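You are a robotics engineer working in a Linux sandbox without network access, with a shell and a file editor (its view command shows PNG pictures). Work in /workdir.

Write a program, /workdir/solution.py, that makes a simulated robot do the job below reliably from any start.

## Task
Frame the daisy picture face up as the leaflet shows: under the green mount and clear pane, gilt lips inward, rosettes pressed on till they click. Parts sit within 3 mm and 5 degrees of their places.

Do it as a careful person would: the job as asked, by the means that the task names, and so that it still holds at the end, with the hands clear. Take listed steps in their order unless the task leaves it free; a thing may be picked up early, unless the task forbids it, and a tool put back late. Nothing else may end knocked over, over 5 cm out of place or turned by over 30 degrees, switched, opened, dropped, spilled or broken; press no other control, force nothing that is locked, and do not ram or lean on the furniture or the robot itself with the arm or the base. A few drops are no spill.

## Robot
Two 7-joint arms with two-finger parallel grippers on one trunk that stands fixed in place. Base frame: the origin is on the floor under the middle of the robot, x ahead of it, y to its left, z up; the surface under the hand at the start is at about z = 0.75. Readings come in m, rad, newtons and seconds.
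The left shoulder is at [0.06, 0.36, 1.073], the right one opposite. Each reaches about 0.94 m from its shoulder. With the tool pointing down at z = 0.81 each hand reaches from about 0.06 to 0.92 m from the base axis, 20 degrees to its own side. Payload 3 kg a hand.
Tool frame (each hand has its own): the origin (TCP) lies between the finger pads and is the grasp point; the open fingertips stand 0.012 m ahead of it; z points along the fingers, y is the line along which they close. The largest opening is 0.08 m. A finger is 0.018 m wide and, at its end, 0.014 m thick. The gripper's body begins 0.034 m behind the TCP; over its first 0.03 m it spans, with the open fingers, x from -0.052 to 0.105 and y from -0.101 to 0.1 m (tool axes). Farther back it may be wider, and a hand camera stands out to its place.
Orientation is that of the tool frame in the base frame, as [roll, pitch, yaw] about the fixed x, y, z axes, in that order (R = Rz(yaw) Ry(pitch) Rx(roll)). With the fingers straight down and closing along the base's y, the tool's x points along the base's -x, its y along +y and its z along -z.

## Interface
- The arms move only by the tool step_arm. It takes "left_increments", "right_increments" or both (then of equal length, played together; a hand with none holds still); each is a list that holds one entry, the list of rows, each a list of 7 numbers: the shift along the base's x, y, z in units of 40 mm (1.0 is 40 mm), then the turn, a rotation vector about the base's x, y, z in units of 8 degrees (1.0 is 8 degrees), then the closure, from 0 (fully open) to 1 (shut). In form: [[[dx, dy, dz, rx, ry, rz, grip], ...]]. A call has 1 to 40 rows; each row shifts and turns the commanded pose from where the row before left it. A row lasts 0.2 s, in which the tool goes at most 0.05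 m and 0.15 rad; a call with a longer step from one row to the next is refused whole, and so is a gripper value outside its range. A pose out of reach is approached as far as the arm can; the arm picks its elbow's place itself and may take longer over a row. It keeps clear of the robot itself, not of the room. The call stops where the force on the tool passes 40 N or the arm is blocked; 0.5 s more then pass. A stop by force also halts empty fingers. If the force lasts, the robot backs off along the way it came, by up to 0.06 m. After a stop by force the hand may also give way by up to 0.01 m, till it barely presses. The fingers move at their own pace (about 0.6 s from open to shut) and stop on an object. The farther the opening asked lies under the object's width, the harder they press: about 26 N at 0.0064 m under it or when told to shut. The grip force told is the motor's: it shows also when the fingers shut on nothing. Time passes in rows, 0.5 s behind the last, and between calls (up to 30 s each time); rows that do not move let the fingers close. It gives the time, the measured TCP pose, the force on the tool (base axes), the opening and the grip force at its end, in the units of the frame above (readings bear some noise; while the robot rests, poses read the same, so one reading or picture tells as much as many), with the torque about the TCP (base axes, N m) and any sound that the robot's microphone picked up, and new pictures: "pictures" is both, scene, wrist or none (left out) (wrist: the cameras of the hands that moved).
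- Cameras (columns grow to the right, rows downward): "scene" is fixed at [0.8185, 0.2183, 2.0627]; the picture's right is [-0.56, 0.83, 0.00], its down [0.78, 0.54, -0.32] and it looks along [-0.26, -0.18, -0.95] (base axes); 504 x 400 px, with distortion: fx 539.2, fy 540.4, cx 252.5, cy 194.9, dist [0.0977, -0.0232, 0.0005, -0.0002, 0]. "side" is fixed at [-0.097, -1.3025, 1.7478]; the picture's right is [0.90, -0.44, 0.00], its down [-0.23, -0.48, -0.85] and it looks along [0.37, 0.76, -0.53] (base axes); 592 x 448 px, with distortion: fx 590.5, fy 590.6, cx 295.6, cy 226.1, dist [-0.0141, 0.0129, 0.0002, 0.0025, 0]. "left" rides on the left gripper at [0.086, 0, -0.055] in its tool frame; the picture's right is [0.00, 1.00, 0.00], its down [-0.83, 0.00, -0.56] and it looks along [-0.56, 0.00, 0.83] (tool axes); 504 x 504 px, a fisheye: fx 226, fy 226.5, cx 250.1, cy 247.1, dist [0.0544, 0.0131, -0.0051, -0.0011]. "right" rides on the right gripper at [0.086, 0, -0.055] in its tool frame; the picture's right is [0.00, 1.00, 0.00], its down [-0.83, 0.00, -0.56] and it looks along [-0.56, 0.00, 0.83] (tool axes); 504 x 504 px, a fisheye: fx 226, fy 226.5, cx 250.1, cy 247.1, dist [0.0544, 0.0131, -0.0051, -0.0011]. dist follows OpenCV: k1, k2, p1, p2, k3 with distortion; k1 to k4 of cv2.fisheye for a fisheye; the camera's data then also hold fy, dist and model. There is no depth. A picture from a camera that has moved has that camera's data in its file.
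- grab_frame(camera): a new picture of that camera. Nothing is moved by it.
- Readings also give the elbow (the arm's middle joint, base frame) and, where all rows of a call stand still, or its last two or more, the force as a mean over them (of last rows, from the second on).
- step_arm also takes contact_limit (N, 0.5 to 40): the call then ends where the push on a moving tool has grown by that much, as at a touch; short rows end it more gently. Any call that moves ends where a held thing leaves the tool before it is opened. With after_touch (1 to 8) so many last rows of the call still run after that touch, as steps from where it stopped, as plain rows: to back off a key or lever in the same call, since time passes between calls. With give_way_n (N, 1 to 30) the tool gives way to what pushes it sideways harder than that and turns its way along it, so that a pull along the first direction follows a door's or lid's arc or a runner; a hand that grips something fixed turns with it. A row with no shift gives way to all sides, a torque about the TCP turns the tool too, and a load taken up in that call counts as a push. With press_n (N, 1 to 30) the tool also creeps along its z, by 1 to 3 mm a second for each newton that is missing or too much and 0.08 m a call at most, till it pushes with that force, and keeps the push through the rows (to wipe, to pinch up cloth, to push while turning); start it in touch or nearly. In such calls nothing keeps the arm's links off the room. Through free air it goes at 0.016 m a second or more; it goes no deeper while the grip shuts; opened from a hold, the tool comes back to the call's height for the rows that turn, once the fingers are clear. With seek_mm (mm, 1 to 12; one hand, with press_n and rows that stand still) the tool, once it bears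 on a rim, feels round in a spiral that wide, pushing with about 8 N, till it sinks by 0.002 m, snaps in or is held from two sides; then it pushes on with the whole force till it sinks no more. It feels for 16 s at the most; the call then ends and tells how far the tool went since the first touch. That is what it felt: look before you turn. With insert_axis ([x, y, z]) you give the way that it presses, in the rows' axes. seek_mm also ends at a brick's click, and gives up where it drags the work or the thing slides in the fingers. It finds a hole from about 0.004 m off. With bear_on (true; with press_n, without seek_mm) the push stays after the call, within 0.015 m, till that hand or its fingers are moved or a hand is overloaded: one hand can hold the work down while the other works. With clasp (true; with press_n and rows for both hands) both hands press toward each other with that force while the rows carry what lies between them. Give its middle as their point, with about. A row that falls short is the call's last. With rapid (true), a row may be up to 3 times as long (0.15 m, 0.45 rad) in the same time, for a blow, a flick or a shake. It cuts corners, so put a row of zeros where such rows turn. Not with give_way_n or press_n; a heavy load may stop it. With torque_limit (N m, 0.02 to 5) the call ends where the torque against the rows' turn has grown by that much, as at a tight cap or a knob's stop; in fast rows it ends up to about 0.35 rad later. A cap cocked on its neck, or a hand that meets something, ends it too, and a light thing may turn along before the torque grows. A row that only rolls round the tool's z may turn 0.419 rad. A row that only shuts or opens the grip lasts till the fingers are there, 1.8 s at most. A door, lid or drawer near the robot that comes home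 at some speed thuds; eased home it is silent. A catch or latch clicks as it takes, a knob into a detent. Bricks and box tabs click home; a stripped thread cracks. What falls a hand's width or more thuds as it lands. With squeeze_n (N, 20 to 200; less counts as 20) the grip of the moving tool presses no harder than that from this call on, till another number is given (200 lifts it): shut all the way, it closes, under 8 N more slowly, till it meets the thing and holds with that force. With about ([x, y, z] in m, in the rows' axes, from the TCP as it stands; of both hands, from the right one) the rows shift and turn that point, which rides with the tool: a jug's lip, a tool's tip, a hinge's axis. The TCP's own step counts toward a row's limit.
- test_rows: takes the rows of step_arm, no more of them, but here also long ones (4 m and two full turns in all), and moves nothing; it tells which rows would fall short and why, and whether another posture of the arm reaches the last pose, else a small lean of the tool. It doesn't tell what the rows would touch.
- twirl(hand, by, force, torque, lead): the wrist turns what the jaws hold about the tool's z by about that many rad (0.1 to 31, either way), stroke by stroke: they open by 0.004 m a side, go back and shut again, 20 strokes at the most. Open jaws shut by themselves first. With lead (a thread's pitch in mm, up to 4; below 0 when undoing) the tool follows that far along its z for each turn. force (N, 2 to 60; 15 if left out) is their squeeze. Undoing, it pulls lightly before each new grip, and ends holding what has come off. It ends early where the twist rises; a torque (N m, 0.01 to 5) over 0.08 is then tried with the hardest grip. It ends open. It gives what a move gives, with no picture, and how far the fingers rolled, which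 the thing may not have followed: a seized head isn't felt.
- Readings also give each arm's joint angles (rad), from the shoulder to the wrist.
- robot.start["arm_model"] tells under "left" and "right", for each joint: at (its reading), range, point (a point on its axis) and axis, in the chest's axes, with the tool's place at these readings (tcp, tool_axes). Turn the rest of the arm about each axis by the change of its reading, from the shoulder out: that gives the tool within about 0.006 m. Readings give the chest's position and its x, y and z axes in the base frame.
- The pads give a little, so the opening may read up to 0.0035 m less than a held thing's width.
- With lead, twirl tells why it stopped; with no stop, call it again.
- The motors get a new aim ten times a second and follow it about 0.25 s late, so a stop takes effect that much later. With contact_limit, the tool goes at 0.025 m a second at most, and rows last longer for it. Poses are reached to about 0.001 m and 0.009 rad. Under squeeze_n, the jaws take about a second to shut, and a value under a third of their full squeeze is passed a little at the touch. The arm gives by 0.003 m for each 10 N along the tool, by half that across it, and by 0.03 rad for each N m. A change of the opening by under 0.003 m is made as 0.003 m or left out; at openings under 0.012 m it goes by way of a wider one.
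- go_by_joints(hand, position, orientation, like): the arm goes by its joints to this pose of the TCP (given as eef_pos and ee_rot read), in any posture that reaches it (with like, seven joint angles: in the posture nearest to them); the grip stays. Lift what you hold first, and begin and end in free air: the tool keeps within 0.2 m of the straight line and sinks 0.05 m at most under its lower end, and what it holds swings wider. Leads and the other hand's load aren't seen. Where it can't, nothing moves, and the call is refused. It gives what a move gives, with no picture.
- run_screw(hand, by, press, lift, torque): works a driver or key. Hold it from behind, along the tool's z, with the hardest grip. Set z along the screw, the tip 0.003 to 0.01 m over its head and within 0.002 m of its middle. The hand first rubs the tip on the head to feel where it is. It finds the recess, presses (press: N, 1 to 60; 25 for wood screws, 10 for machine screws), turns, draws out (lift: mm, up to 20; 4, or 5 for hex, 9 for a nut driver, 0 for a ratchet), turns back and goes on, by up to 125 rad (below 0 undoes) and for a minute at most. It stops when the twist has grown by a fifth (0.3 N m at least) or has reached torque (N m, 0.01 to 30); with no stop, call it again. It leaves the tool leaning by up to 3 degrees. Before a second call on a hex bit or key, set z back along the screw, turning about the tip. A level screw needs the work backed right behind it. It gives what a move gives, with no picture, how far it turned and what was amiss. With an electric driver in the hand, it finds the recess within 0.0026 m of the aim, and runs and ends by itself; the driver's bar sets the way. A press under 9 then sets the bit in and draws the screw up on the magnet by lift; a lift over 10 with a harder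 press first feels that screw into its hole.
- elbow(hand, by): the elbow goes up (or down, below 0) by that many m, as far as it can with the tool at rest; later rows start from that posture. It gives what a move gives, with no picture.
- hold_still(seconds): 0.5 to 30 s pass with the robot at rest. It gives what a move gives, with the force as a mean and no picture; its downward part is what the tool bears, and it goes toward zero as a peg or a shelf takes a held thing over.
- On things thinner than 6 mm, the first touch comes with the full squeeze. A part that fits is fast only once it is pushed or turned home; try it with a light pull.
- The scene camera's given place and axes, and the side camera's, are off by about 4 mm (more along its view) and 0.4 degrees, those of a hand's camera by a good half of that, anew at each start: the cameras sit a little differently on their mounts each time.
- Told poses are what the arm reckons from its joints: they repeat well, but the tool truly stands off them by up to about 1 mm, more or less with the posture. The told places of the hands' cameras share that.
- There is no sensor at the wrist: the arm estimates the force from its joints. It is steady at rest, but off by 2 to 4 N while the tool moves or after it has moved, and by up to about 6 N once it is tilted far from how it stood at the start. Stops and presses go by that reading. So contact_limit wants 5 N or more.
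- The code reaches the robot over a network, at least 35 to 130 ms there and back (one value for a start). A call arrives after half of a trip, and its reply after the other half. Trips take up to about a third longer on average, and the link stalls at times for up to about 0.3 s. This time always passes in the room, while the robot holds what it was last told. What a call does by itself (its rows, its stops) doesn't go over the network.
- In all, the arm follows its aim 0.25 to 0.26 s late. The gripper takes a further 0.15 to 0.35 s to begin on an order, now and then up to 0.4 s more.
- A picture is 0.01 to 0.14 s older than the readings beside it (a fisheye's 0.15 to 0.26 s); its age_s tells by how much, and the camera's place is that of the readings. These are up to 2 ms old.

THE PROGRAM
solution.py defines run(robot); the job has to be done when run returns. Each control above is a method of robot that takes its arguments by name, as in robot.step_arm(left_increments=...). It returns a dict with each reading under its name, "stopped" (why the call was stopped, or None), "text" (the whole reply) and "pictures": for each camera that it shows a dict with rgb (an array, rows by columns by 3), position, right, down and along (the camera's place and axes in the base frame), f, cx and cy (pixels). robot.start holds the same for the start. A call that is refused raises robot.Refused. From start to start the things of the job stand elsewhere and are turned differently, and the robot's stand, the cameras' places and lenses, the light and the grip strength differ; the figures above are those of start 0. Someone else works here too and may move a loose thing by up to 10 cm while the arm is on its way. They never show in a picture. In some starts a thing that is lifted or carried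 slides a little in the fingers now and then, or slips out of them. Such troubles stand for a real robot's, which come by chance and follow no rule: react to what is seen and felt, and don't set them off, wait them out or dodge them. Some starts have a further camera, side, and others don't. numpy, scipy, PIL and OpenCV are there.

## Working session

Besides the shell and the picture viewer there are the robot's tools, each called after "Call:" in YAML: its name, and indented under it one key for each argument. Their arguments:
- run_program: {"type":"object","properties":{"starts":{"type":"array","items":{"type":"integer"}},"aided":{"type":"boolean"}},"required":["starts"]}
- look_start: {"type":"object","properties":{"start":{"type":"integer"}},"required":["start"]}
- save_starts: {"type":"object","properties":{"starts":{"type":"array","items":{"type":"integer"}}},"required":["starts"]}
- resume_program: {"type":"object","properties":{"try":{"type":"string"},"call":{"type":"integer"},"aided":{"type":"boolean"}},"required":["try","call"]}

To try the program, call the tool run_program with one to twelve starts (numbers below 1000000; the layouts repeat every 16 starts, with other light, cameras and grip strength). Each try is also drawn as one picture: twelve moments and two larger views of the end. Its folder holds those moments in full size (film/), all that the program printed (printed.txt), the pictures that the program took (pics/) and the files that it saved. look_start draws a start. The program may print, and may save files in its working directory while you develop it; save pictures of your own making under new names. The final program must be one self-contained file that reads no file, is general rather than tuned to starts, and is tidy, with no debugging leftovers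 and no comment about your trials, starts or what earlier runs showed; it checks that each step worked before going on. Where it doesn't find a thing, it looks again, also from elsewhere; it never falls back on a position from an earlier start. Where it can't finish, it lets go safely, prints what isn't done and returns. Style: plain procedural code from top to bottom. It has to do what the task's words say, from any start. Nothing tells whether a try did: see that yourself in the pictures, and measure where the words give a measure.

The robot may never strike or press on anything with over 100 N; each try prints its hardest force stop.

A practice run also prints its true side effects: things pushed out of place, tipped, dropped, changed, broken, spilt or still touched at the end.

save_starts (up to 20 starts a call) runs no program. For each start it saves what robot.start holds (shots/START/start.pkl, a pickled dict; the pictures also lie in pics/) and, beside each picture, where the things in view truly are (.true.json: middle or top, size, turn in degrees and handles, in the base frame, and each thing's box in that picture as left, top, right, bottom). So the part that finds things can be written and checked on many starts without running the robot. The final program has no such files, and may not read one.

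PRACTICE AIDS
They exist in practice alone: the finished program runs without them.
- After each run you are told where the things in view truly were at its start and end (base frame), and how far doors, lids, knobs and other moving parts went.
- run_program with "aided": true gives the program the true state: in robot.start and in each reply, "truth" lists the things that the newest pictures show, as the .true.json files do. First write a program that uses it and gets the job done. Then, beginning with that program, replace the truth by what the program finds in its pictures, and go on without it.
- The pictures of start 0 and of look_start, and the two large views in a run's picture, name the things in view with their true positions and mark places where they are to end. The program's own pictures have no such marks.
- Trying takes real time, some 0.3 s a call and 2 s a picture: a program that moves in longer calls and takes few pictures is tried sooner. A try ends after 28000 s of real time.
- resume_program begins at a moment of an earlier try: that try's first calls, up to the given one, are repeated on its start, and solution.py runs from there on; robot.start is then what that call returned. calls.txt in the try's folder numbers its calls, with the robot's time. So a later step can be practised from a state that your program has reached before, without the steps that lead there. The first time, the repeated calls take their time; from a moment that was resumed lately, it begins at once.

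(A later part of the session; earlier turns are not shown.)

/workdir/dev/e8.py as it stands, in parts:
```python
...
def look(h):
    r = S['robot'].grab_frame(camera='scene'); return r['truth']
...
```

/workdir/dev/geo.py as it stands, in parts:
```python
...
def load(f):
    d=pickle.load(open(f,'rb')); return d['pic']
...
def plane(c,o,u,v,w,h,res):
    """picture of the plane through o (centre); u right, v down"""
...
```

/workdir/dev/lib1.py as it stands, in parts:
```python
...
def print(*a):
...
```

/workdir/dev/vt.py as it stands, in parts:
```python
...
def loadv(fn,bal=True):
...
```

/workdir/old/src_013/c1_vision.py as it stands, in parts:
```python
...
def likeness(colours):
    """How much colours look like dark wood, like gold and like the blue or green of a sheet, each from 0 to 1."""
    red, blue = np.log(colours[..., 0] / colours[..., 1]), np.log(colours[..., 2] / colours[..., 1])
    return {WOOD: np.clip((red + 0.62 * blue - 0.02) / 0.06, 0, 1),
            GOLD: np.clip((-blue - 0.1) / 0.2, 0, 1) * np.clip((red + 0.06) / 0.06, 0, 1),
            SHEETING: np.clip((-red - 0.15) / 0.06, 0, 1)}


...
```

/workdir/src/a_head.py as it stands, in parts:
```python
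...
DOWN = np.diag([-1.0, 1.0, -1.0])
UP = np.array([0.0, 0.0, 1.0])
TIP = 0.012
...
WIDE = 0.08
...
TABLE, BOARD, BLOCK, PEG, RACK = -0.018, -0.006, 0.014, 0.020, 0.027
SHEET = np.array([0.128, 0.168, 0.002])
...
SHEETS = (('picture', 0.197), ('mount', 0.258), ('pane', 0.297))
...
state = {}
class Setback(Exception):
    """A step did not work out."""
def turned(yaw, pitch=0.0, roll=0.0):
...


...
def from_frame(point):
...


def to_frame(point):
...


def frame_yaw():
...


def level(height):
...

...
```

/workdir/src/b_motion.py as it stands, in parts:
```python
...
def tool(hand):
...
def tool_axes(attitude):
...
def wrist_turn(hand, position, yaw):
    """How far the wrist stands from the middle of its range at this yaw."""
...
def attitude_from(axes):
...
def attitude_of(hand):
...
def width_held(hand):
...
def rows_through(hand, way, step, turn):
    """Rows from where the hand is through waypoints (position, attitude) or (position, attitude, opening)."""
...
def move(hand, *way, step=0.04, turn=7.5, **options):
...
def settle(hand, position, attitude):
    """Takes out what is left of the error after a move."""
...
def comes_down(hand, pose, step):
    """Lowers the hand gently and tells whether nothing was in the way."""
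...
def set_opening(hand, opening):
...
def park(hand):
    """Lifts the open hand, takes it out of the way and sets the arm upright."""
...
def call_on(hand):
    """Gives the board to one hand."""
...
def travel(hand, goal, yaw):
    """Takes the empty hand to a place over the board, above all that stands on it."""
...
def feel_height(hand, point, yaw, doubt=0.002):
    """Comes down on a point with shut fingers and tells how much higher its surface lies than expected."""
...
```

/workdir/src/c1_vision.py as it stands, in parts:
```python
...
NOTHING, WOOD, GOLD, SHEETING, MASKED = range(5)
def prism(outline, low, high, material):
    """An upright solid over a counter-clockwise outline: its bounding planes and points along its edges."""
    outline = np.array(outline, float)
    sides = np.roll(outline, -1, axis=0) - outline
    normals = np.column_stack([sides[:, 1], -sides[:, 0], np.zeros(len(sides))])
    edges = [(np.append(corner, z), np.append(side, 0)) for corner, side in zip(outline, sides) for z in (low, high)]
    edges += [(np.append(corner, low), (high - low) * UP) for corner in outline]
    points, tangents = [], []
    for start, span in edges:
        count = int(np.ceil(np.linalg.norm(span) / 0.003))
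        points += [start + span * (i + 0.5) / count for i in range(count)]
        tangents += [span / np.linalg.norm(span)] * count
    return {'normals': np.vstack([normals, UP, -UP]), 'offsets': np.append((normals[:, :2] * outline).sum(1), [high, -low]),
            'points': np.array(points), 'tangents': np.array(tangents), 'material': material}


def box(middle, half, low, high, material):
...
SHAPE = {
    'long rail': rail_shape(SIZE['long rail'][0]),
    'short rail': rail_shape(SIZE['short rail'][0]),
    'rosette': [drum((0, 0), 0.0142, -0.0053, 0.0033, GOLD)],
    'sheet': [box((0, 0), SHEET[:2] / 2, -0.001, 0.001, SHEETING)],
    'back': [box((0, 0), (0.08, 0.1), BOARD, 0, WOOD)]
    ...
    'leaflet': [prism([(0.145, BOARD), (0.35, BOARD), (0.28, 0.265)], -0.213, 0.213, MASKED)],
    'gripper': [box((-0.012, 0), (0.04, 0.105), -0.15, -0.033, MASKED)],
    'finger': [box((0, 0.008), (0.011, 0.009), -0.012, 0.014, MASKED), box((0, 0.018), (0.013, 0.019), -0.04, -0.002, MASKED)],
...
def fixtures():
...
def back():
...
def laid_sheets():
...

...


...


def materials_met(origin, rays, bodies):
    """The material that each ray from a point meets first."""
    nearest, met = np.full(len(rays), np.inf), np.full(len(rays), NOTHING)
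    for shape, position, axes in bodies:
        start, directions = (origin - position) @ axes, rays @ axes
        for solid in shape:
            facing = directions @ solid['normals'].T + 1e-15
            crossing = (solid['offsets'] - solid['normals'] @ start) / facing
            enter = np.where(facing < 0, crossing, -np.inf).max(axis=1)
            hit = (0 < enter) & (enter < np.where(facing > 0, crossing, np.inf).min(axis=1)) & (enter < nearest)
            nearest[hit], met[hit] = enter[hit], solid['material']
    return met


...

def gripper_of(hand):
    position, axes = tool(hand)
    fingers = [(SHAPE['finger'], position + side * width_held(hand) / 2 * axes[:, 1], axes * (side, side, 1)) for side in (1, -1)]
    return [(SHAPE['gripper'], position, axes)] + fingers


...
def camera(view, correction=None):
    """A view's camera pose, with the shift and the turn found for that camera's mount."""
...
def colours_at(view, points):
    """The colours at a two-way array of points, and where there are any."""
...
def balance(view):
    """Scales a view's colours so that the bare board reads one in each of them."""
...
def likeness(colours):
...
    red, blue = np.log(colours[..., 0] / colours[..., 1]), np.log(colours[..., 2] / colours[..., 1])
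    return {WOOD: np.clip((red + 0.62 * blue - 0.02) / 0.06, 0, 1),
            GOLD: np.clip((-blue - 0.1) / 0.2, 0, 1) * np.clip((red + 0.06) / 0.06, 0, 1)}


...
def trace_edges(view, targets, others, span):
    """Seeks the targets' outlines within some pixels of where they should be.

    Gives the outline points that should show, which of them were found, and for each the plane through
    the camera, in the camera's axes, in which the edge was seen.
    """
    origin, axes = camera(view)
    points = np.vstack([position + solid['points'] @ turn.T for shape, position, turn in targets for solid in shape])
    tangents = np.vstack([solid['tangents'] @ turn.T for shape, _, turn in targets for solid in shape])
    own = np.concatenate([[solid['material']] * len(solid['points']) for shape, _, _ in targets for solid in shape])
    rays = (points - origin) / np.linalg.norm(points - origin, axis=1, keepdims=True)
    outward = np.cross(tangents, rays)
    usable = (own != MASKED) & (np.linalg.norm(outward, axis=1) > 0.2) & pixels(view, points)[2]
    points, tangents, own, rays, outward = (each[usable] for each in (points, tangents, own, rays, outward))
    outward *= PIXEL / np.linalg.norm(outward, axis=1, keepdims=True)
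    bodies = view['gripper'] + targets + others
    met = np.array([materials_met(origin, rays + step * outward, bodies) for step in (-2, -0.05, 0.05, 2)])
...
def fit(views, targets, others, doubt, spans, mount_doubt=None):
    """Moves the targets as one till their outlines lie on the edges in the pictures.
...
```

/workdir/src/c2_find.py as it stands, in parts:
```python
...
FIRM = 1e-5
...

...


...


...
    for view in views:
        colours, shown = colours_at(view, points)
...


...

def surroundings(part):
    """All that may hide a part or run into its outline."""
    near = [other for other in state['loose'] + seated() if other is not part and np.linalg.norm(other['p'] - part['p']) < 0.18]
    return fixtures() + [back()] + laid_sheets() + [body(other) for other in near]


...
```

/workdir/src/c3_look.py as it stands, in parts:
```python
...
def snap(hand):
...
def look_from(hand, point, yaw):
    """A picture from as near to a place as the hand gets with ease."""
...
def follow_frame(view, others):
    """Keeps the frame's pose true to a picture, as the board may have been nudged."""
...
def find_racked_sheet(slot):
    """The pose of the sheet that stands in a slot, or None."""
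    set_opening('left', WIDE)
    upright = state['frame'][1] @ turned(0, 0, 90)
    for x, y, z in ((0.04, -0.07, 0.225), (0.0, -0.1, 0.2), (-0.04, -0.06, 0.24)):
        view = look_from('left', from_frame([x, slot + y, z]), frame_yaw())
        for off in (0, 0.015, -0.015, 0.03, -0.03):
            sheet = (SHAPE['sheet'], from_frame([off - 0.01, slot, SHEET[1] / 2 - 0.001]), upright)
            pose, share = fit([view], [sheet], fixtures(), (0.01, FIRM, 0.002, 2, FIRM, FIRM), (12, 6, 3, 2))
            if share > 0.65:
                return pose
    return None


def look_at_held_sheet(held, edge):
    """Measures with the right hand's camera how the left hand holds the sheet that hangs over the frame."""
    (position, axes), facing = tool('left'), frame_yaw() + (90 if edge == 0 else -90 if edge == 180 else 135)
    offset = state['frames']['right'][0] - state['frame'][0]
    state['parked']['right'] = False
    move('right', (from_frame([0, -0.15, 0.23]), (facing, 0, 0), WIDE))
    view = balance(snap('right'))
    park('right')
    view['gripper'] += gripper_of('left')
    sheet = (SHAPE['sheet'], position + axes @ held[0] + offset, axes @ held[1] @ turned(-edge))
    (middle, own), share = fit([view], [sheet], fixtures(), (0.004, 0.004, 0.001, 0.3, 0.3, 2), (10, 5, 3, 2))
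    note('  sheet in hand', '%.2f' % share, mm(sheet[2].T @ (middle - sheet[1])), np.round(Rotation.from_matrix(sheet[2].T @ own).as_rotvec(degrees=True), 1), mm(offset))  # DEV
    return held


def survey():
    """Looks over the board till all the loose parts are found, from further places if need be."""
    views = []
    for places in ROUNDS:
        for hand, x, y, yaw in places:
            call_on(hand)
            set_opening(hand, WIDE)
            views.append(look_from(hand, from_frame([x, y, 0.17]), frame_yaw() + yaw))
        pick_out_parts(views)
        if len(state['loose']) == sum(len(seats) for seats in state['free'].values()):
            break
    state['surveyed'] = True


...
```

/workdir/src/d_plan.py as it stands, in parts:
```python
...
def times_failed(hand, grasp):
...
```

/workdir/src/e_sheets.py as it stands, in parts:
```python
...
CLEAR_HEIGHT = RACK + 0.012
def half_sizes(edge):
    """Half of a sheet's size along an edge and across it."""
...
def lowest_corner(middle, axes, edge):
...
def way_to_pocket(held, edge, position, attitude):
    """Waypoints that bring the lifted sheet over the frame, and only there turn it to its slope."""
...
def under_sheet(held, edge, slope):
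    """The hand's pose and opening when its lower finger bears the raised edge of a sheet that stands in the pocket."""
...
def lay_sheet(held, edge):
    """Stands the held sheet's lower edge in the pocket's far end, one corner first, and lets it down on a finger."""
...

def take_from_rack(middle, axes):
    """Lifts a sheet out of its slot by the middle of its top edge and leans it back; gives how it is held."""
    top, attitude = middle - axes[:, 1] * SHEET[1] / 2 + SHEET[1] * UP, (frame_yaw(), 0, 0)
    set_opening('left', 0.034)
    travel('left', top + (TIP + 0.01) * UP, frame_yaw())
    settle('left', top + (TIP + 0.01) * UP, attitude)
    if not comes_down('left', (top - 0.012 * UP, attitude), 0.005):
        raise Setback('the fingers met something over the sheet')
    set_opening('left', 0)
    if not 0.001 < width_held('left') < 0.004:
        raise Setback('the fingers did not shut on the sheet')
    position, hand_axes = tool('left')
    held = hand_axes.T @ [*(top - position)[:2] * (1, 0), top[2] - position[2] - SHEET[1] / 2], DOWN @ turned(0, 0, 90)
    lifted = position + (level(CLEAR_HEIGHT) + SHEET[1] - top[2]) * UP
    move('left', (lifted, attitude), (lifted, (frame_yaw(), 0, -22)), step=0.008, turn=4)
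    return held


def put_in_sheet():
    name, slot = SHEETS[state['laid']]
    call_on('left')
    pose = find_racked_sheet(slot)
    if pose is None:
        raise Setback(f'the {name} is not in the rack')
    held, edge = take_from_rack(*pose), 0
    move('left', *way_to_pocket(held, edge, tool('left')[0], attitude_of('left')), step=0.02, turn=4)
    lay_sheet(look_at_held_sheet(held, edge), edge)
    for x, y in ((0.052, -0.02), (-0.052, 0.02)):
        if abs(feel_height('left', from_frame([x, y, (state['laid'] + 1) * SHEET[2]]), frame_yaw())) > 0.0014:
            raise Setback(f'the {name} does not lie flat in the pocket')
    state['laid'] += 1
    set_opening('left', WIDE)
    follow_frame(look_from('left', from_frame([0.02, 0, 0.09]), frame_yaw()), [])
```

View /workdir/pics/m1.png

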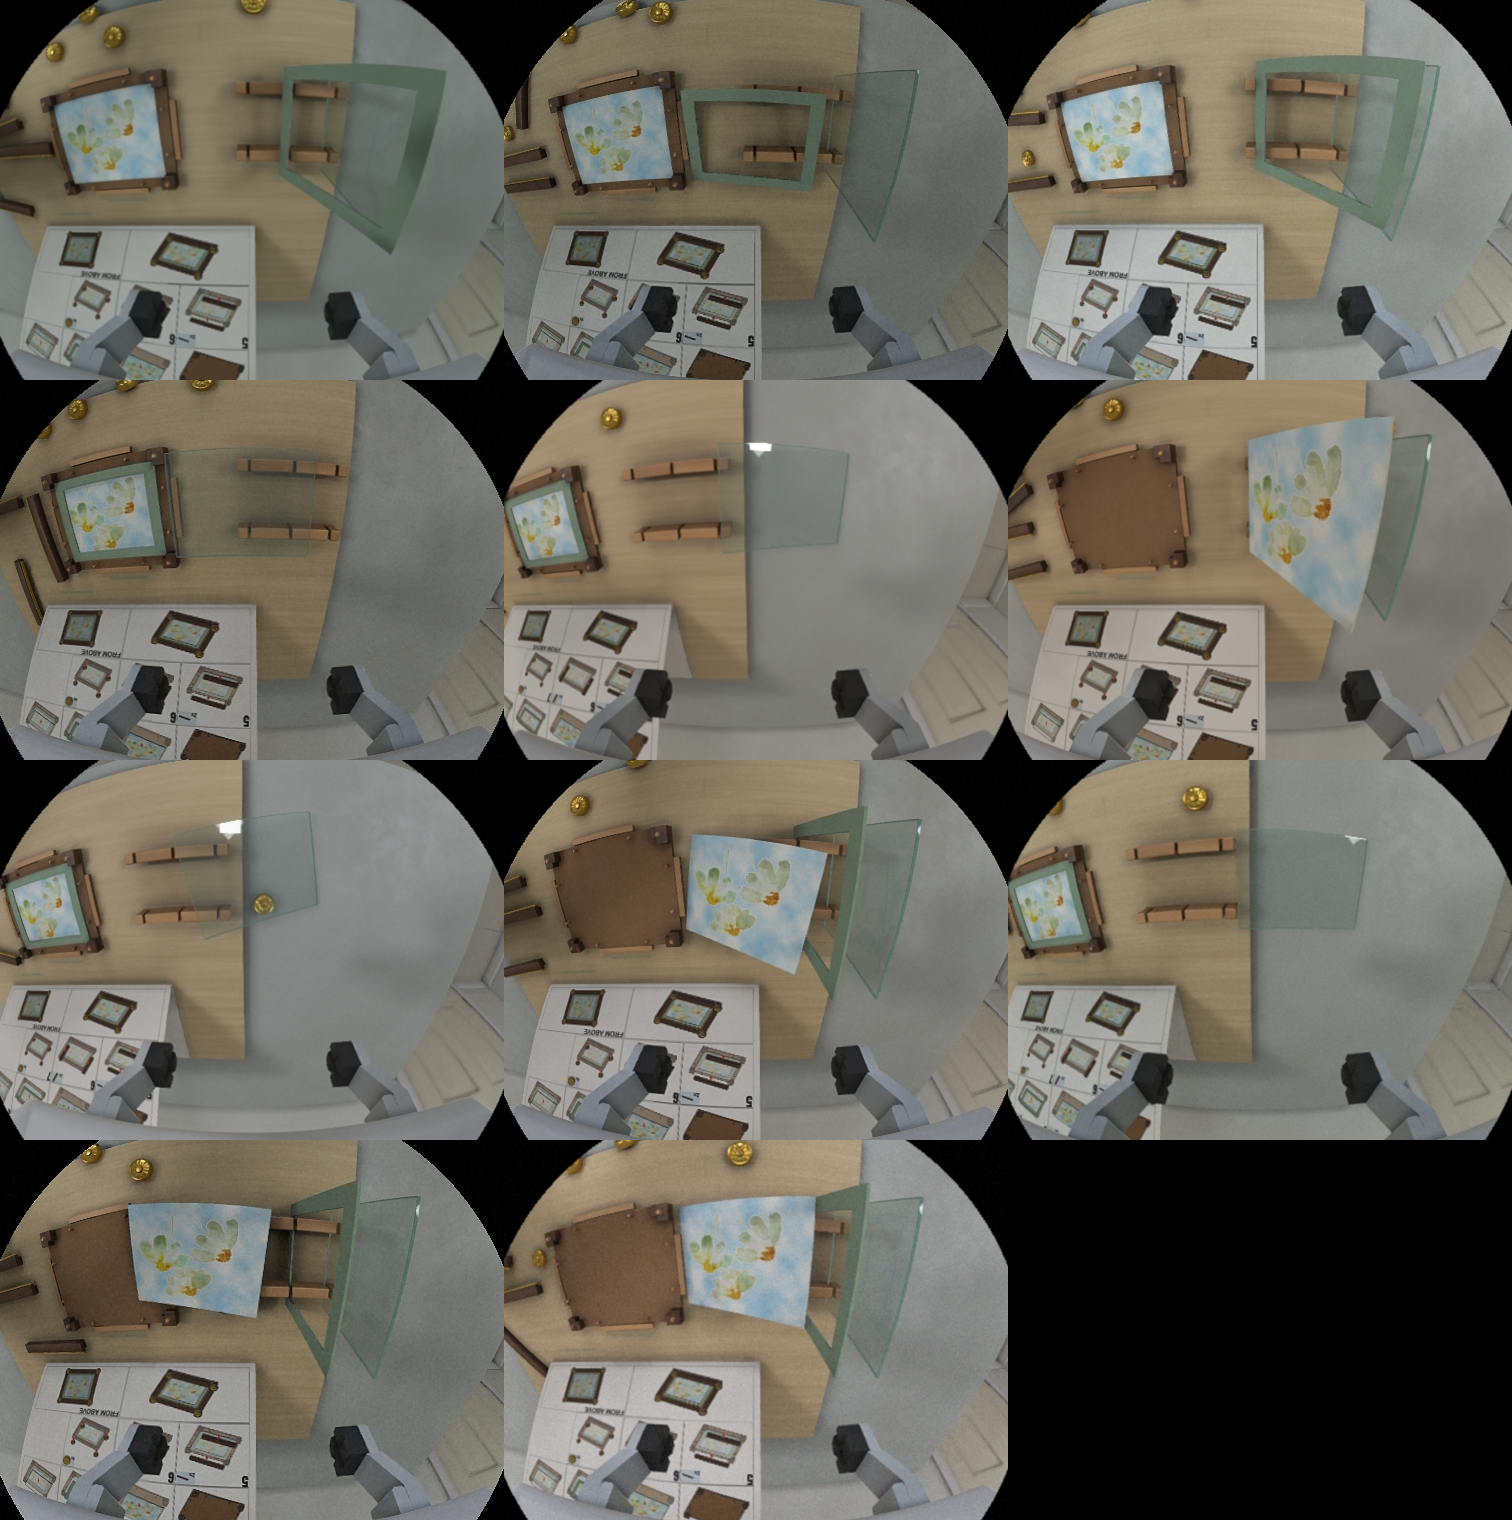

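```bash
cd /workdir && python3 - <<'E'
s=open('src/c2_find.py').read()
s=s.replace('''def surroundings(part):''','''def round_sheet(inset):
    """Points round a sheet, in its own axes, so far inside its outline."""
    along = np.linspace(-0.85, 0.85, 8)[:, None]
    sides = [normal * (SHEET / 2 - inset) + along * np.abs(np.cross(normal, UP)) * SHEET / 2
             for normal in (turned(yaw)[:, 0] for yaw in (0, 90, 180, 270))]
    return np.vstack(sides)


def sheet_poses(guesses):
    """Poses from rows of x, y, the height of the lowest corner, yaw, pitch and roll, all in the frame's axes."""
    axes = Rotation.from_euler('ZYX', guesses[:, 3:], degrees=True).as_matrix()
    return from_frame(guesses[:, :3] + np.outer(np.abs(axes[:, 2]) @ SHEET / 2, UP)), state['frame'][1] @ axes


def rate_sheets(views, guesses, margin, known):
    """How much greener than their surroundings the rims of sheets at these poses look."""
    middles, axes = sheet_poses(guesses)
    points = middles[:, None] + np.vstack([round_sheet(min(margin, 0.007)), round_sheet(-margin)]) @ axes.transpose(0, 2, 1)
    rating = np.zeros(len(guesses))
    for view in views:
        colours, shown = colours_at(view, points)
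        inside, outside = np.split(np.where(shown, np.log(colours[..., 1] / colours[..., 0]), np.nan), 2, axis=1)
        rating += np.nan_to_num(np.clip((inside - outside - 0.01) / 0.04, -1, 1)).mean(axis=1)
    taken = [np.linalg.norm(middles - middle, axis=1) < 0.012 for _, middle, _ in known]
    return np.where(np.any([*taken, guesses[:, 2] < TABLE - 0.003, guesses[:, 2] > RACK + 0.003], axis=0), -np.inf, rating)


def spot_sheet(views, known):
    """Guesses at the pose of a sheet that has fallen, best first, bred from a wide scatter of poses."""
    random = np.random.default_rng(0)
    spread = random.choice([0.4, 1.0], (30000, 1)) * (0.07, 0, 0, 40, 15, 0)
    guesses = random.normal(0, spread) + random.uniform((0, -0.1, TABLE, 0, 0, -80), (0, 0.45, RACK, 0, 0, 80), spread.shape)
    for margin, kept in ((0.016, 400), (0.012, 250), (0.009, 150), (0.006, 80), (0.004, 40), (0.0025, 20)):
        guesses = guesses[np.argsort(-rate_sheets(views, guesses, margin, known))[:kept]]
        for _ in range(4):
            offspring = guesses[:, None] + random.normal(0, margin * np.array([0.5, 0.5, 0.5, 300, 300, 300]), (kept, 25, 6))
            offspring[:, 0] = guesses
            rating = rate_sheets(views, offspring.reshape(-1, 6), margin, known).reshape(kept, -1)
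            guesses = offspring[np.arange(kept), rating.argmax(axis=1)]
    state['debug2'] = np.sort(-rating.max(axis=1))  # DEV
    return list(zip(*sheet_poses(guesses[np.argsort(-rating.max(axis=1))])))


def surroundings(part):''')
open('src/c2_find.py','w').write(s)
s=open('src/c1_vision.py').read()
s=s.replace('''def materials_met''','''def racked_sheet(slot):
    return SHAPE['sheet'], from_frame([-0.01, slot, SHEET[1] / 2 - 0.001]), state['frame'][1] @ turned(0, 0, 90)


def waiting_sheets():
    """The sheets whose turn comes after the present one's."""
    return [racked_sheet(slot) for _, slot in SHEETS[state['laid'] + 1:]]


def materials_met''')
s=s.replace('''    """How much colours look like dark wood, like gold and like the blue or green of a sheet, each from 0 to 1."""''','''    """How much colours look like dark wood and like gold, each from 0 to 1."""''')
s=s.replace(''' * np.clip((red + 0.06) / 0.06, 0, 1),
            SHEETING: np.clip((-red - 0.15) / 0.06, 0, 1)}''',''' * np.clip((red + 0.06) / 0.06, 0, 1)}''')
open('src/c1_vision.py','w').write(s)
E
cat > dev/t9.py <<'E'
exec(open('dev/vt.py').read())
ims=[]; OUT={}
for run in sorted(glob.glob('runs/015_start*')):
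    fs=sorted(glob.glob(run+'/*_DROP.pkl')); d=pickle.load(open(fs[1],'rb')); state.update(d['state'])
    name=SHEETS[state['laid']][0]
    t=[t for f in fs for t in pickle.load(open(f,'rb'))['truth'] if name in t['name']][0]
    vs=[loadv(f) for f in fs]; t0=time.time()
    known=waiting_sheets()+laid_sheets()
    G=spot_sheet(vs,known); t1=time.time()-t0
    good=[np.linalg.norm(g[0]-t['centre'])<0.008 for g in G]
    pose,share=fit(vs,[(SHAPE['sheet'],*G[0])],fixtures()+laid_sheets(),(0.005,0.005,0.005,3,3,3),(6,3,2))
    print(run[-7:],name,'%.1fs'%t1,'good',sum(good),good[0],np.round(-state['debug2'][[0,-1]],2),'bestbad',[round(-x,2) for x,g in zip(state['debug2'],good) if not g][:1],'err',np.round((pose[0]-t['centre'])*1e3,1),np.round(Rotation.from_matrix(pose[1]).as_euler('ZYX',degrees=True),1),t['yaw']+90,t['tilt'],'%.2f'%share)
    OUT[run]=pose
pickle.dump(OUT,open('dev/fallen.pkl','wb'))
E
python3 dev/t9.py
```

```text
start14 mount 1.5s good 1 False [2.57 2.33] bestbad [np.float64(2.57)] err [   9.  -276.6 -102.4] [-0.1 -0.  -0.2] 0.0 65 0.99
start15 mount 1.3s good 20 True [3.   2.99] bestbad [] err [-0.7 -0.9  1.4] [ 0.1  9.2 10. ] -2.0 14 0.99
start16 mount 1.5s good 14 True [2.71 2.44] bestbad [np.float64(2.57)] err [-1.2 -0.4  0.6] [-0.2 -0.2 51.3] 0.0 52 0.96
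start17 pane 1.3s good 3 True [2.58 2.22] bestbad [np.float64(2.55)] err [0.1 0.2 2.9] [-0.1 -0.3 -1.4] 0.0 0 0.95
start19 pane 1.5s good 0 False [2.52 2.36] bestbad [np.float64(2.52)] err [   8.  -385.5   -3. ] [-0.2 -0.4  0.1] 0.0 17 0.99
start20 picture 1.4s good 20 True [1.63 1.45] bestbad [] err [-0.6  0.1 -0.1] [-0.4 -0.2 64. ] 0.0 64 0.81
start21 pane 1.3s good 11 False [2.57 2.37] bestbad [np.float64(2.57)] err [  22.4 -351.4  -20.8] [ 0.4 -0.8 -5.3] 12.0 20 1.00
start23 picture 1.4s good 20 True [2.64 2.5 ] bestbad [] err [ 0.7 -1.2  1.3] [-9.  -0.4 32. ] -9.0 32 0.92
start24 pane 1.5s good 13 False [2.51 2.19] bestbad [np.float64(2.51)] err [   7.2 -399.8    9.7] [-0.2  0.5 -1.9] 0.0 5 0.98
start27 picture 1.4s good 20 True [2.92 2.89] bestbad [] err [ 0.5 -0.4  0.7] [-5.7  7.3  9.6] -7.0 12 0.98
start28 picture 1.5s good 10 True [2.42 2.05] bestbad [np.float64(2.16)] err [0.4 0.4 0.3] [-0.  -0.  30.8] 0.0 31 0.90
```

```bash
cd /workdir && python3 - <<'E'
s=open('src/c2_find.py').read()
a=s.index('def rate_sheets'); b=s.index('def spot_sheet')
s=s[:a]+'''def in_line_with(sheet, origin, points):
    """Whether the rays from a camera through some points meet a sheet."""
    start, rays = (origin - sheet[1]) @ sheet[2], (points - origin) @ sheet[2]
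    return (np.abs(start[:2] - rays[..., :2] * start[2] / (rays[..., 2:] + 1e-12)) < SHEET[:2] / 2).all(axis=-1)


def rate_sheets(views, guesses, margin):
    """How much greener than their surroundings the rims of sheets at these poses look, the other sheets' rims aside."""
    middles, axes = sheet_poses(guesses)
    points = middles[:, None] + np.vstack([round_sheet(min(margin, 0.007)), round_sheet(-margin)]) @ axes.transpose(0, 2, 1)
    rating = np.zeros(len(guesses))
    for view in views:
        colours, shown = colours_at(view, points)
        inside, outside = np.split(np.where(shown, np.log(colours[..., 1] / colours[..., 0]), np.nan), 2, axis=1)
        contrast = np.nan_to_num(np.clip((inside - outside - 0.01) / 0.04, -1, 1))
        for sheet in laid_sheets()[-1:] + waiting_sheets():
            inside, outside = np.split(in_line_with(sheet, camera(view)[0], points), 2, axis=1)
            contrast[inside & ~outside] *= 0.3
        rating += contrast.mean(axis=1)
    return np.where((guesses[:, 2] < TABLE - 0.003) | (guesses[:, 2] > RACK + 0.003), -np.inf, rating)


'''+s[b:]
s=s.replace('margin, known)','margin)').replace('def spot_sheet(views, known)','def spot_sheet(views)')
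open('src/c2_find.py','w').write(s)
E
sed -i 's/spot_sheet(vs,known)/spot_sheet(vs)/; s/\[round(-x,2)/[round(-float(x),2)/' dev/t9.py; python3 dev/t9.py
```

```text
start14 mount 3.7s good 18 False [2.68 2.19] bestbad [2.68] err [   9.  -276.2 -104.8] [ 0.3 -0.7 -1.5] 0.0 65 0.98
start15 mount 3.8s good 20 True [3. 3.] bestbad [] err [-0.7 -0.9  1.4] [ 0.1  9.3 10. ] -2.0 14 0.99
start16 mount 3.7s good 18 False [2.75 2.41] bestbad [2.75] err [  11.9 -253.7  -87.2] [ 0.4 -0.6  0.5] 0.0 52 0.98
start17 pane 2.5s good 14 True [2.58 2.24] bestbad [2.51] err [0.1 0.2 2.9] [-0.1 -0.3 -1.4] 0.0 0 0.96
start19 pane 2.5s good 20 True [2.17 2.08] bestbad [] err [0.9 0.5 0.3] [ -0.3   0.  -16.7] 0.0 17 0.89
start20 picture 3.8s good 20 True [1.58 1.34] bestbad [] err [-0.6  0.1  0.1] [-0.4 -0.2 64.1] 0.0 64 0.83
start21 pane 2.5s good 20 True [2.54 2.38] bestbad [] err [-0.2 -1.8 -0.1] [ 10.9   4.2 -19.6] 12.0 20 0.95
start23 picture 3.6s good 20 True [2.62 2.45] bestbad [] err [ 0.7 -1.2  1.3] [-9.  -0.4 32. ] -9.0 32 0.92
start24 pane 2.5s good 20 True [2.29 2.16] bestbad [] err [ 0.6 -0.2 -0.4] [ 0.3  0.1 -4.7] 0.0 5 0.82
start27 picture 3.6s good 20 True [2.92 2.89] bestbad [] err [ 0.5 -0.4  0.6] [-5.7  7.2  9.6] -7.0 12 0.98
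start28 picture 3.6s good 16 True [2.46 2.1 ] bestbad [2.11] err [0.4 0.4 0.3] [-0.  -0.  30.8] 0.0 31 0.90
```

```bash
cd /workdir && python3 - <<'E'
s=open('src/c2_find.py').read()
s=s.replace('''def in_line_with(sheet, origin, points):
    """Whether the rays from a camera through some points meet a sheet."""''','''def passing(sheet, origin, points):
    """How far outside a sheet's outline the rays from a camera through some points meet its plane."""''')
s=s.replace("return (np.abs(start[:2] - rays[..., :2] * start[2] / (rays[..., 2:] + 1e-12)) < SHEET[:2] / 2).all(axis=-1)","return (np.abs(start[:2] - rays[..., :2] * start[2] / (rays[..., 2:] + 1e-12)) - SHEET[:2] / 2).max(axis=-1)")
s=s.replace("np.split(in_line_with(","np.split(passing(").replace("contrast[inside & ~outside] *= 0.3","contrast[(inside < 0.004) & (outside > -0.004)] *= 0.3")
open('src/c2_find.py','w').write(s)
E
python3 dev/t9.py
```

```text
start14 mount 5.9s good 20 True [2.04 1.93] bestbad [] err [-0.4  0.1  0.3] [ 0.1  0.2 65. ] 0.0 65 0.92
start15 mount 5.6s good 20 True [3. 3.] bestbad [] err [-0.7 -0.9  1.4] [ 0.1  9.2 10. ] -2.0 14 0.99
start16 mount 5.4s good 20 True [2.31 2.14] bestbad [] err [-1.2 -0.4  0.6] [-0.2 -0.2 51.3] 0.0 52 0.96
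start17 pane 3.3s good 15 True [2.69 2.22] bestbad [2.44] err [0.2 0.2 2.9] [-0.1 -0.2 -1.3] 0.0 0 0.95
start19 pane 3.6s good 20 True [2.18 2.04] bestbad [] err [0.9 0.5 0.3] [ -0.3   0.  -16.7] 0.0 17 0.89
start20 picture 5.8s good 20 True [1.52 1.3 ] bestbad [] err [-0.6  0.1  0.2] [-0.3 -0.2 64.1] 0.0 64 0.84
start21 pane 3.9s good 20 True [2.53 2.44] bestbad [] err [-0.2 -1.8 -0.1] [ 10.9   4.2 -19.6] 12.0 20 0.95
start23 picture 6.2s good 20 True [2.52 2.38] bestbad [] err [ 0.7 -1.2  1.3] [-9.  -0.4 32. ] -9.0 32 0.92
start24 pane 3.8s good 20 True [2.28 2.17] bestbad [] err [ 0.6 -0.2 -0.4] [ 0.3  0.1 -4.7] 0.0 5 0.82
start27 picture 6.2s good 20 True [2.89 2.85] bestbad [] err [ 0.5 -0.4  0.7] [-5.7  7.3  9.6] -7.0 12 0.98
start28 picture 6.0s good 20 True [2.36 2.28] bestbad [] err [0.4 0.4 0.3] [-0.  -0.  30.8] 0.0 31 0.90
```

```bash
cd /workdir && grep -h -A2 "sheet in hand" runs/016_*/log.txt | grep felt | awk '{printf "%s ", $3}'; echo; grep -h "sheet in hand" runs/016_*/log.txt | cut -c8-100 | head -12; python3 - <<'E'
def sub(f,a,b):
    s=open(f).read(); assert s.count(a)==1,(f,a,s.count(a)); open(f,'w').write(s.replace(a,b))
sub('src/c1_vision.py',"    normals = np.column_stack([sides[:, 1], -sides[:, 0], np.zeros(len(sides))])\n",
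 "    normals = np.column_stack([sides[:, 1], -sides[:, 0], np.zeros(len(sides))]) / np.linalg.norm(sides, axis=1, keepdims=True)\n")
sub('src/c1_vision.py',"""    'gripper': [""","""    'board': [box((0.09, 0), (0.26, 0.33), TABLE, BOARD, MASKED)],
    'hand': [box((-0.008, 0), (0.044, 0.101), -0.1, -0.034, MASKED), box((0.055, 0), (0.05, 0.045), -0.1, -0.034, MASKED),
             box((0, 0), (0.06, 0.06), -0.24, -0.1, MASKED)],
    'gripper': [""")
sub('src/c1_vision.py','''def gripper_of(hand):
    position, axes = tool(hand)
    fingers = [(SHAPE['finger'], position + side * width_held(hand) / 2 * axes[:, 1], axes * (side, side, 1)) for side in (1, -1)]
    return [(SHAPE['gripper'], position, axes)] + fingers
''','''def gripper_of(hand):
    return [(SHAPE['gripper'], *tool(hand))] + fingers_at(*tool(hand), width_held(hand))
''')
sub('src/c1_vision.py','''def materials_met''','''def fingers_at(position, axes, opening):
    return [(SHAPE['finger'], position + side * opening / 2 * axes[:, 1], axes * (side, side, 1)) for side in (1, -1)]


def edge_points(bodies):
    return np.vstack([position + solid['points'] @ axes.T for shape, position, axes in bodies for solid in shape])


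def reaches_into(points, bodies, margin):
    for shape, position, axes in bodies:
        local = (points - position) @ axes
        if any((local @ solid['normals'].T < solid['offsets'] + margin).all(axis=1).any() for solid in shape):
            return True
    return False


def clear_of(own, others, margin):
    """Whether some bodies keep a margin from some others and from the table."""
    points = edge_points(own)
    return not (points[:, 2].min() < level(TABLE) + margin or reaches_into(points, others, margin)
                or reaches_into(edge_points(others), own, margin))


def materials_met''')
sub('src/c1_vision.py',"    points = np.vstack([position + solid['points'] @ turn.T for shape, position, turn in targets for solid in shape])\n","    points = edge_points(targets)\n")
sub('src/c3_look.py','''    upright = state['frame'][1] @ turned(0, 0, 90)
''','''    shape, middle, axes = racked_sheet(slot)
''')
sub('src/c3_look.py','''            sheet = (SHAPE['sheet'], from_frame([off - 0.01, slot, SHEET[1] / 2 - 0.001]), upright)
            pose, share = fit([view], [sheet], fixtures(), (0.01, FIRM, 0.002, 2, FIRM, FIRM), (12, 6, 3, 2))
''','''            sheet = (shape, middle + off * axes[:, 0], axes)
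            pose, share = fit([view], [sheet], fixtures(), (0.01, FIRM, 0.002, 2, FIRM, FIRM), (12, 6, 3, 2))
''')
s=open('src/c3_look.py').read()
a=s.index('def look_at_held_sheet'); b=s.index('def survey')
s=s[:a]+'''def find_fallen_sheet():
    """The pose of the sheet that has left the rack but is not in the frame, or None."""
    views = []
    for places in (((0.04, 0.34), (0.04, 0.2), (0.04, 0.04)), ((-0.04, -0.08), (-0.06, 0.14), (-0.04, 0.44))):
        views += [look_from('left', from_frame([x, y, 0.24]), frame_yaw()) for x, y in places]
        for middle, axes in spot_sheet(views)[:3]:
            (middle, axes), share = fit(views, [(SHAPE['sheet'], middle, axes)], fixtures(), (0.005, 0.005, 0.005, 3, 3, 3), (6, 3, 2))
            others = [other for _, other, _ in laid_sheets() + waiting_sheets()]
            note('  fallen', '%.2f %.2f' % (share, -state['debug2'][0] / len(views)), mm(to_frame(middle)), np.round(Rotation.from_matrix(axes).as_euler('ZYX', degrees=True), 1))  # DEV
            if share > 0.65 and all(np.linalg.norm(middle - other) > 0.005 for other in others):
                return middle, axes @ turned(0 if axes[:, 0] @ state['frame'][1][:, 0] > 0 else 180)
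    return None


def look_at_held_sheet(held, edge):
    """Measures with the right hand's camera how the left hand holds the sheet that hangs over the frame."""
    position, axes = tool('left')
    offset = state['frames']['right'][0] - state['frame'][0]
    sheet = (SHAPE['sheet'], position + axes @ held[0] + offset, axes @ held[1] @ turned(-edge))
    state['parked']['right'] = False
    for x, z in ((0.0, 0.23), (0.04, 0.26)):
        move('right', (from_frame([x, -0.15, z]), (frame_yaw() + 90 + edge / 2, 0, 0), WIDE))
        view = balance(snap('right'))
        view['gripper'] += gripper_of('left')
        (middle, own), share = fit([view], [sheet], fixtures(), (0.004, 0.004, 0.0005, 0.2, 0.2, 2), (14, 7, 3, 2))
        note('  sheet in hand', '%.2f' % share, mm(sheet[2].T @ (middle - sheet[1])), np.round(Rotation.from_matrix(sheet[2].T @ own).as_rotvec(degrees=True), 1), mm(offset))  # DEV
        if share > 0.7:
            break
    park('right')
    if share <= 0.7:
        raise Setback('the sheet does not show in the fingers')
    slid = np.abs(edge_points([(sheet[0], middle, own)]) - edge_points([sheet])).max() > 0.002
    return (axes.T @ (middle - offset - position), axes.T @ own @ turned(edge)) if slid else held


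'''+s[b:]
open('src/c3_look.py','w').write(s)

s=open('src/e_sheets.py').read()
a=s.index('def take_from_rack')
s=s[:a]+'''def take_from_rack(middle, axes):
    """Lifts a sheet out of its slot by the middle of its top edge and leans it back; gives how it is held."""
    top, attitude = middle - axes[:, 1] * SHEET[1] / 2 + SHEET[1] * UP, (frame_yaw(), 0, 0)
    set_opening('left', 0.034)
    travel('left', top + (TIP + 0.01) * UP, frame_yaw())
    settle('left', top + (TIP + 0.01) * UP, attitude)
    if not comes_down('left', (top - 0.012 * UP, attitude), 0.005):
        raise Setback('the fingers met something over the sheet')
    set_opening('left', 0)
    check_sheet_held()
    position, hand_axes = tool('left')
    held = hand_axes.T @ [*(top - position)[:2] * (1, 0), top[2] - position[2] - SHEET[1] / 2], DOWN @ turned(0, 0, 90)
    lifted = position + (level(CLEAR_HEIGHT) + SHEET[1] - top[2]) * UP
    move('left', (lifted, attitude), (lifted, (frame_yaw(), 0, -22)), step=0.008, turn=4)
    return held


def check_sheet_held():
    if not 0.001 < width_held('left') < 0.004:
        raise Setback('the fingers did not shut on the sheet')


def pinch(middle, axes, edge, offset, facing, angle, bite):
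    """A way to take a fallen sheet by an edge with fingers that stand steeper than the sheet by an angle.

    The fingers shut askew on the edge and then raise it till the sheet has swung into line with them.
    """
    across, hand_axes = half_sizes(edge)[1], axes @ tool_axes((0, 0, angle - 90))
    attitude, foot = attitude_from(hand_axes * (facing, facing, 1)), middle + axes @ [offset, -across, 0]
    swing = []
    for raised in np.linspace(0, angle, 5):
        gap = bite * np.sin(np.radians(angle - raised)) + SHEET[2]
        tip = foot + (2 * across - bite) * axes @ turned(0, 0, raised)[:, 1]
        swing.append((tip - hand_axes @ [0, (gap - SHEET[2]) / 2, TIP], attitude, gap))
    own = (tool_axes((0, 0, -90)) * (facing, facing, 1)).T
    held = own @ [-offset, bite * (1 + np.cos(np.radians(angle))) / 2 - TIP - across, 0], own
    hung = tool_axes(attitude)
    rise = max(level(CLEAR_HEIGHT) - lowest_corner(swing[-1][0] + hung @ held[0], hung @ own, edge), 0.005)
    opening, drawn_back = swing[0][2] + 0.012, swing[0][0] - 0.05 * hand_axes[:, 2]
    approach = [(point, attitude, opening) for point in (np.array([*drawn_back[:2], level(0.29)]), drawn_back, swing[0][0])]
    return {'edge': edge % 180, 'held': held, 'approach': approach, 'swing': swing + [(swing[-1][0] + rise * UP, attitude, SHEET[2])]}


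def passes(way, others):
    """Whether the hand stays clear of some bodies along waypoints (position, attitude, opening)."""
    for start, end in zip(way, way[1:]):
        for share in np.linspace(1, 0, int(np.linalg.norm(end[0] - start[0]) / 0.02) + 2):
            position, axes = start[0] + share * (end[0] - start[0]), tool_axes(end[1] if share > 0.5 else start[1])
            if not (clear_of(fingers_at(position, axes, end[2]), others, 0.0) and clear_of([(SHAPE['hand'], position, axes)], others, 0.008)):
                return False
    return True


def choose_pinch(middle, axes):
    """The least askew pinch for which the hand has room and which the arm can follow, or None."""
    room = fixtures() + [back(), (SHAPE['board'], *state['frame'])] + waiting_sheets()
    edges = (0, 90) if state['laid'] == 0 else (0, 90, 180, 270)
    options = [(edge, share * half_sizes(edge)[0], facing, angle, bite) for edge in edges for share in (0, 0.3, -0.3, 0.6, -0.6)
               for facing in (1, -1) for angle in range(0, 66, 8) for bite in (0.022, 0.012)]
    for edge, *option in sorted(options, key=lambda option: option[3] + 300 * abs(option[1]) - 1500 * option[4] + (option[0] > 0) * 10):
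        plan = pinch(middle, axes @ turned(edge), edge, *option)
        position, attitude, _ = plan['swing'][0]
        grasp = {'position': position, 'yaw': attitude[0]}
        if tool_axes(attitude)[2, 2] > -0.55 or times_failed('left', grasp) or abs(wrist_turn('left', position, attitude[0])) > 160:
            continue
        laying = [(*pose, SHEET[2]) for pose in way_to_pocket(plan['held'], plan['edge'], *plan['swing'][-1][:2])]
        laying += [under_sheet(plan['held'], plan['edge'], slope) for slope in (39, 15)]
        if passes(plan['approach'][::-1], room + [(SHAPE['sheet'], middle, axes)]) and passes(plan['swing'] + laying, room):
            rows = rows_through('left', plan['approach'] + plan['swing'] + laying, 1.0, 60)
            if 'fall short' not in state['robot'].test_rows(left_increments=[rows])['text']:
                note('  pinch', edge, option, np.round(attitude))  # DEV
                state['failed'].append(('left', grasp))
                return plan
    return None


def take_fallen(plan):
    high, near, at_edge = plan['approach']
    move('left', (np.array([*tool('left')[0][:2], high[0][2]]), attitude_of('left'), high[2]), high)
    if move('left', near, at_edge, step=0.005, contact_limit=9) and np.linalg.norm(tool('left')[0] - at_edge[0]) > 0.003:
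        move('left', near, high)
        raise Setback('the fingers met something beside the sheet')
    set_opening('left', 0)
    note('  jam', mm(width_held('left')), 'vs', mm(plan['swing'][0][2]), state['reading']['left_contact_force'])  # DEV
    move('left', *[waypoint[:2] for waypoint in plan['swing'][1:]], step=0.008)
    check_sheet_held()


def bring_to_pocket(held, edge):
    move('left', *way_to_pocket(held, edge, tool('left')[0], attitude_of('left')), step=0.02, turn=4)
    lay_sheet(look_at_held_sheet(held, edge), edge)


def recover_sheet():
    """Brings a sheet that has fallen into the pocket, unless it lies there already."""
    pose = find_fallen_sheet()
    if pose is None:
        return
    if np.linalg.norm(to_frame(pose[0])[:2]) < 0.05:
        raise SystemExit
    plan = choose_pinch(*pose)
    if plan is None:
        raise SystemExit
    take_fallen(plan)
    bring_to_pocket(plan['held'], plan['edge'])


def put_in_sheet():
    name, slot = SHEETS[state['laid']]
    call_on('left')
    pose = find_racked_sheet(slot)
    if pose is None:
        recover_sheet()
    else:
        bring_to_pocket(take_from_rack(*pose), 0)
    felt = [feel_height('left', from_frame([x, y, (state['laid'] + 1) * SHEET[2]]), frame_yaw()) for x, y in ((0.052, -0.02), (-0.052, 0.02))]
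    if np.abs(felt).max() > 0.0014 or np.mean(felt) < -0.001:
        raise Setback(f'the {name} does not lie flat in the pocket')
    state['laid'] += 1
    set_opening('left', WIDE)
    follow_frame(look_from('left', from_frame([0.02, 0, 0.09]), frame_yaw()), [])
'''
open('src/e_sheets.py','w').write(s)
E
cat > dev/t10.py <<'E'
exec(open('dev/vt.py').read()); exec(open('src/e_sheets.py').read())
def note(*a): print('   ',*a)
def mm(x): return np.round(np.asarray(x)*1000,1).tolist()
class R:
    def test_rows(self,**k): return {'text':''}
F=pickle.load(open('dev/fallen.pkl','rb'))
for run,pose in F.items():
    d=pickle.load(open(sorted(glob.glob(run+'/*_DROP.pkl'))[-1],'rb')); state.update(d['state'],reading=d['reading'],robot=R(),failed=[])
    print(run[-7:],SHEETS[state['laid']][0],np.round(Rotation.from_matrix(pose[1]).as_euler('ZYX',degrees=True)),end=''); t0=time.time()
    p=choose_pinch(*pose); print('      %.1fs'%(time.time()-t0), p is not None)
E
python3 dev/t10.py
```

```text
0.2 0.1 -0.1 -0.2 -0.5 -0.3 -0.4 -0.9 -0.8 -0.0 -0.3 -0.2 0.1 0.1 -0.2 -0.1 -0.4 -0.4 0.1 0.3 -0.0 0.4 0.1 0.1 
  sheet in hand 0.99 [-0.2, 0.0, 0.3] [0.  0.  0.2] [-0.4, -0.0, -0.3]
  sheet in hand 0.94 [-0.3, -0.7, 0.1] [-0.  -0.  -0.3] [0.4, 0.7, -0.2]
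  sheet in hand 0.73 [0.4, 0.4, 0.4] [-0.  -0.   0.3] [-0.2, 0.6, -0.1]
  sheet in hand 0.98 [-0.1, -0.4, 0.4] [-0.  -0.  -0.5] [0.2, -1.1, 0.3]
  sheet in hand 0.94 [0.3, -1.2, 0.2] [-0.  -0.   0.2] [0.6, -0.3, 0.3]
  sheet in hand 0.71 [0.6, -0.6, 0.5] [ 0.   0.  -0.4] [-0.5, -0.2, 0.4]
  sheet in hand 0.99 [0.8, -1.9, 0.2] [-0.  -0.  -0.1] [1.0, 1.4, -0.0]
  sheet in hand 0.97 [1.0, -2.0, 0.2] [-0.  -0.  -0.4] [0.7, 2.1, 0.1]
  sheet in hand 0.75 [1.9, -1.4, 0.4] [-0.  -0.  -0.2] [0.1, 2.0, 0.2]
  sheet in hand 1.00 [0.4, -2.7, 0.3] [-0.1 -0.   0.2] [-0.1, 0.4, 0.3]
  sheet in hand 0.96 [1.1, -2.5, 0.1] [-0.1  0.   0.4] [-0.6, 0.9, 0.3]
  sheet in hand 0.74 [0.9, -2.0, 0.4] [0.  0.  0.2] [-0.6, 0.9, 0.3]
start14 mount [ 0.  0. 65.]      pinch 0 [np.float64(0.0), 1, 0, 0.012] [  0.   0. -25.]
      0.5s True
start15 mount [ 0.  9. 10.]      1.4s False
start16 mount [-0. -0. 51.]      2.3s False
start17 pane [-0. -0. -1.]      2.2s False
start19 pane [ -0.   0. -17.]      2.0s False
start20 picture [-0. -0. 64.]      2.4s False
start21 pane [ 11.   4. -20.]      2.5s False
start23 picture [-9. -0. 32.]      0.7s False
start24 pane [ 0.  0. -5.]      1.6s False
start27 picture [-6.  7. 10.]      0.5s False
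start28 picture [-0. -0. 31.]      0.6s False
```

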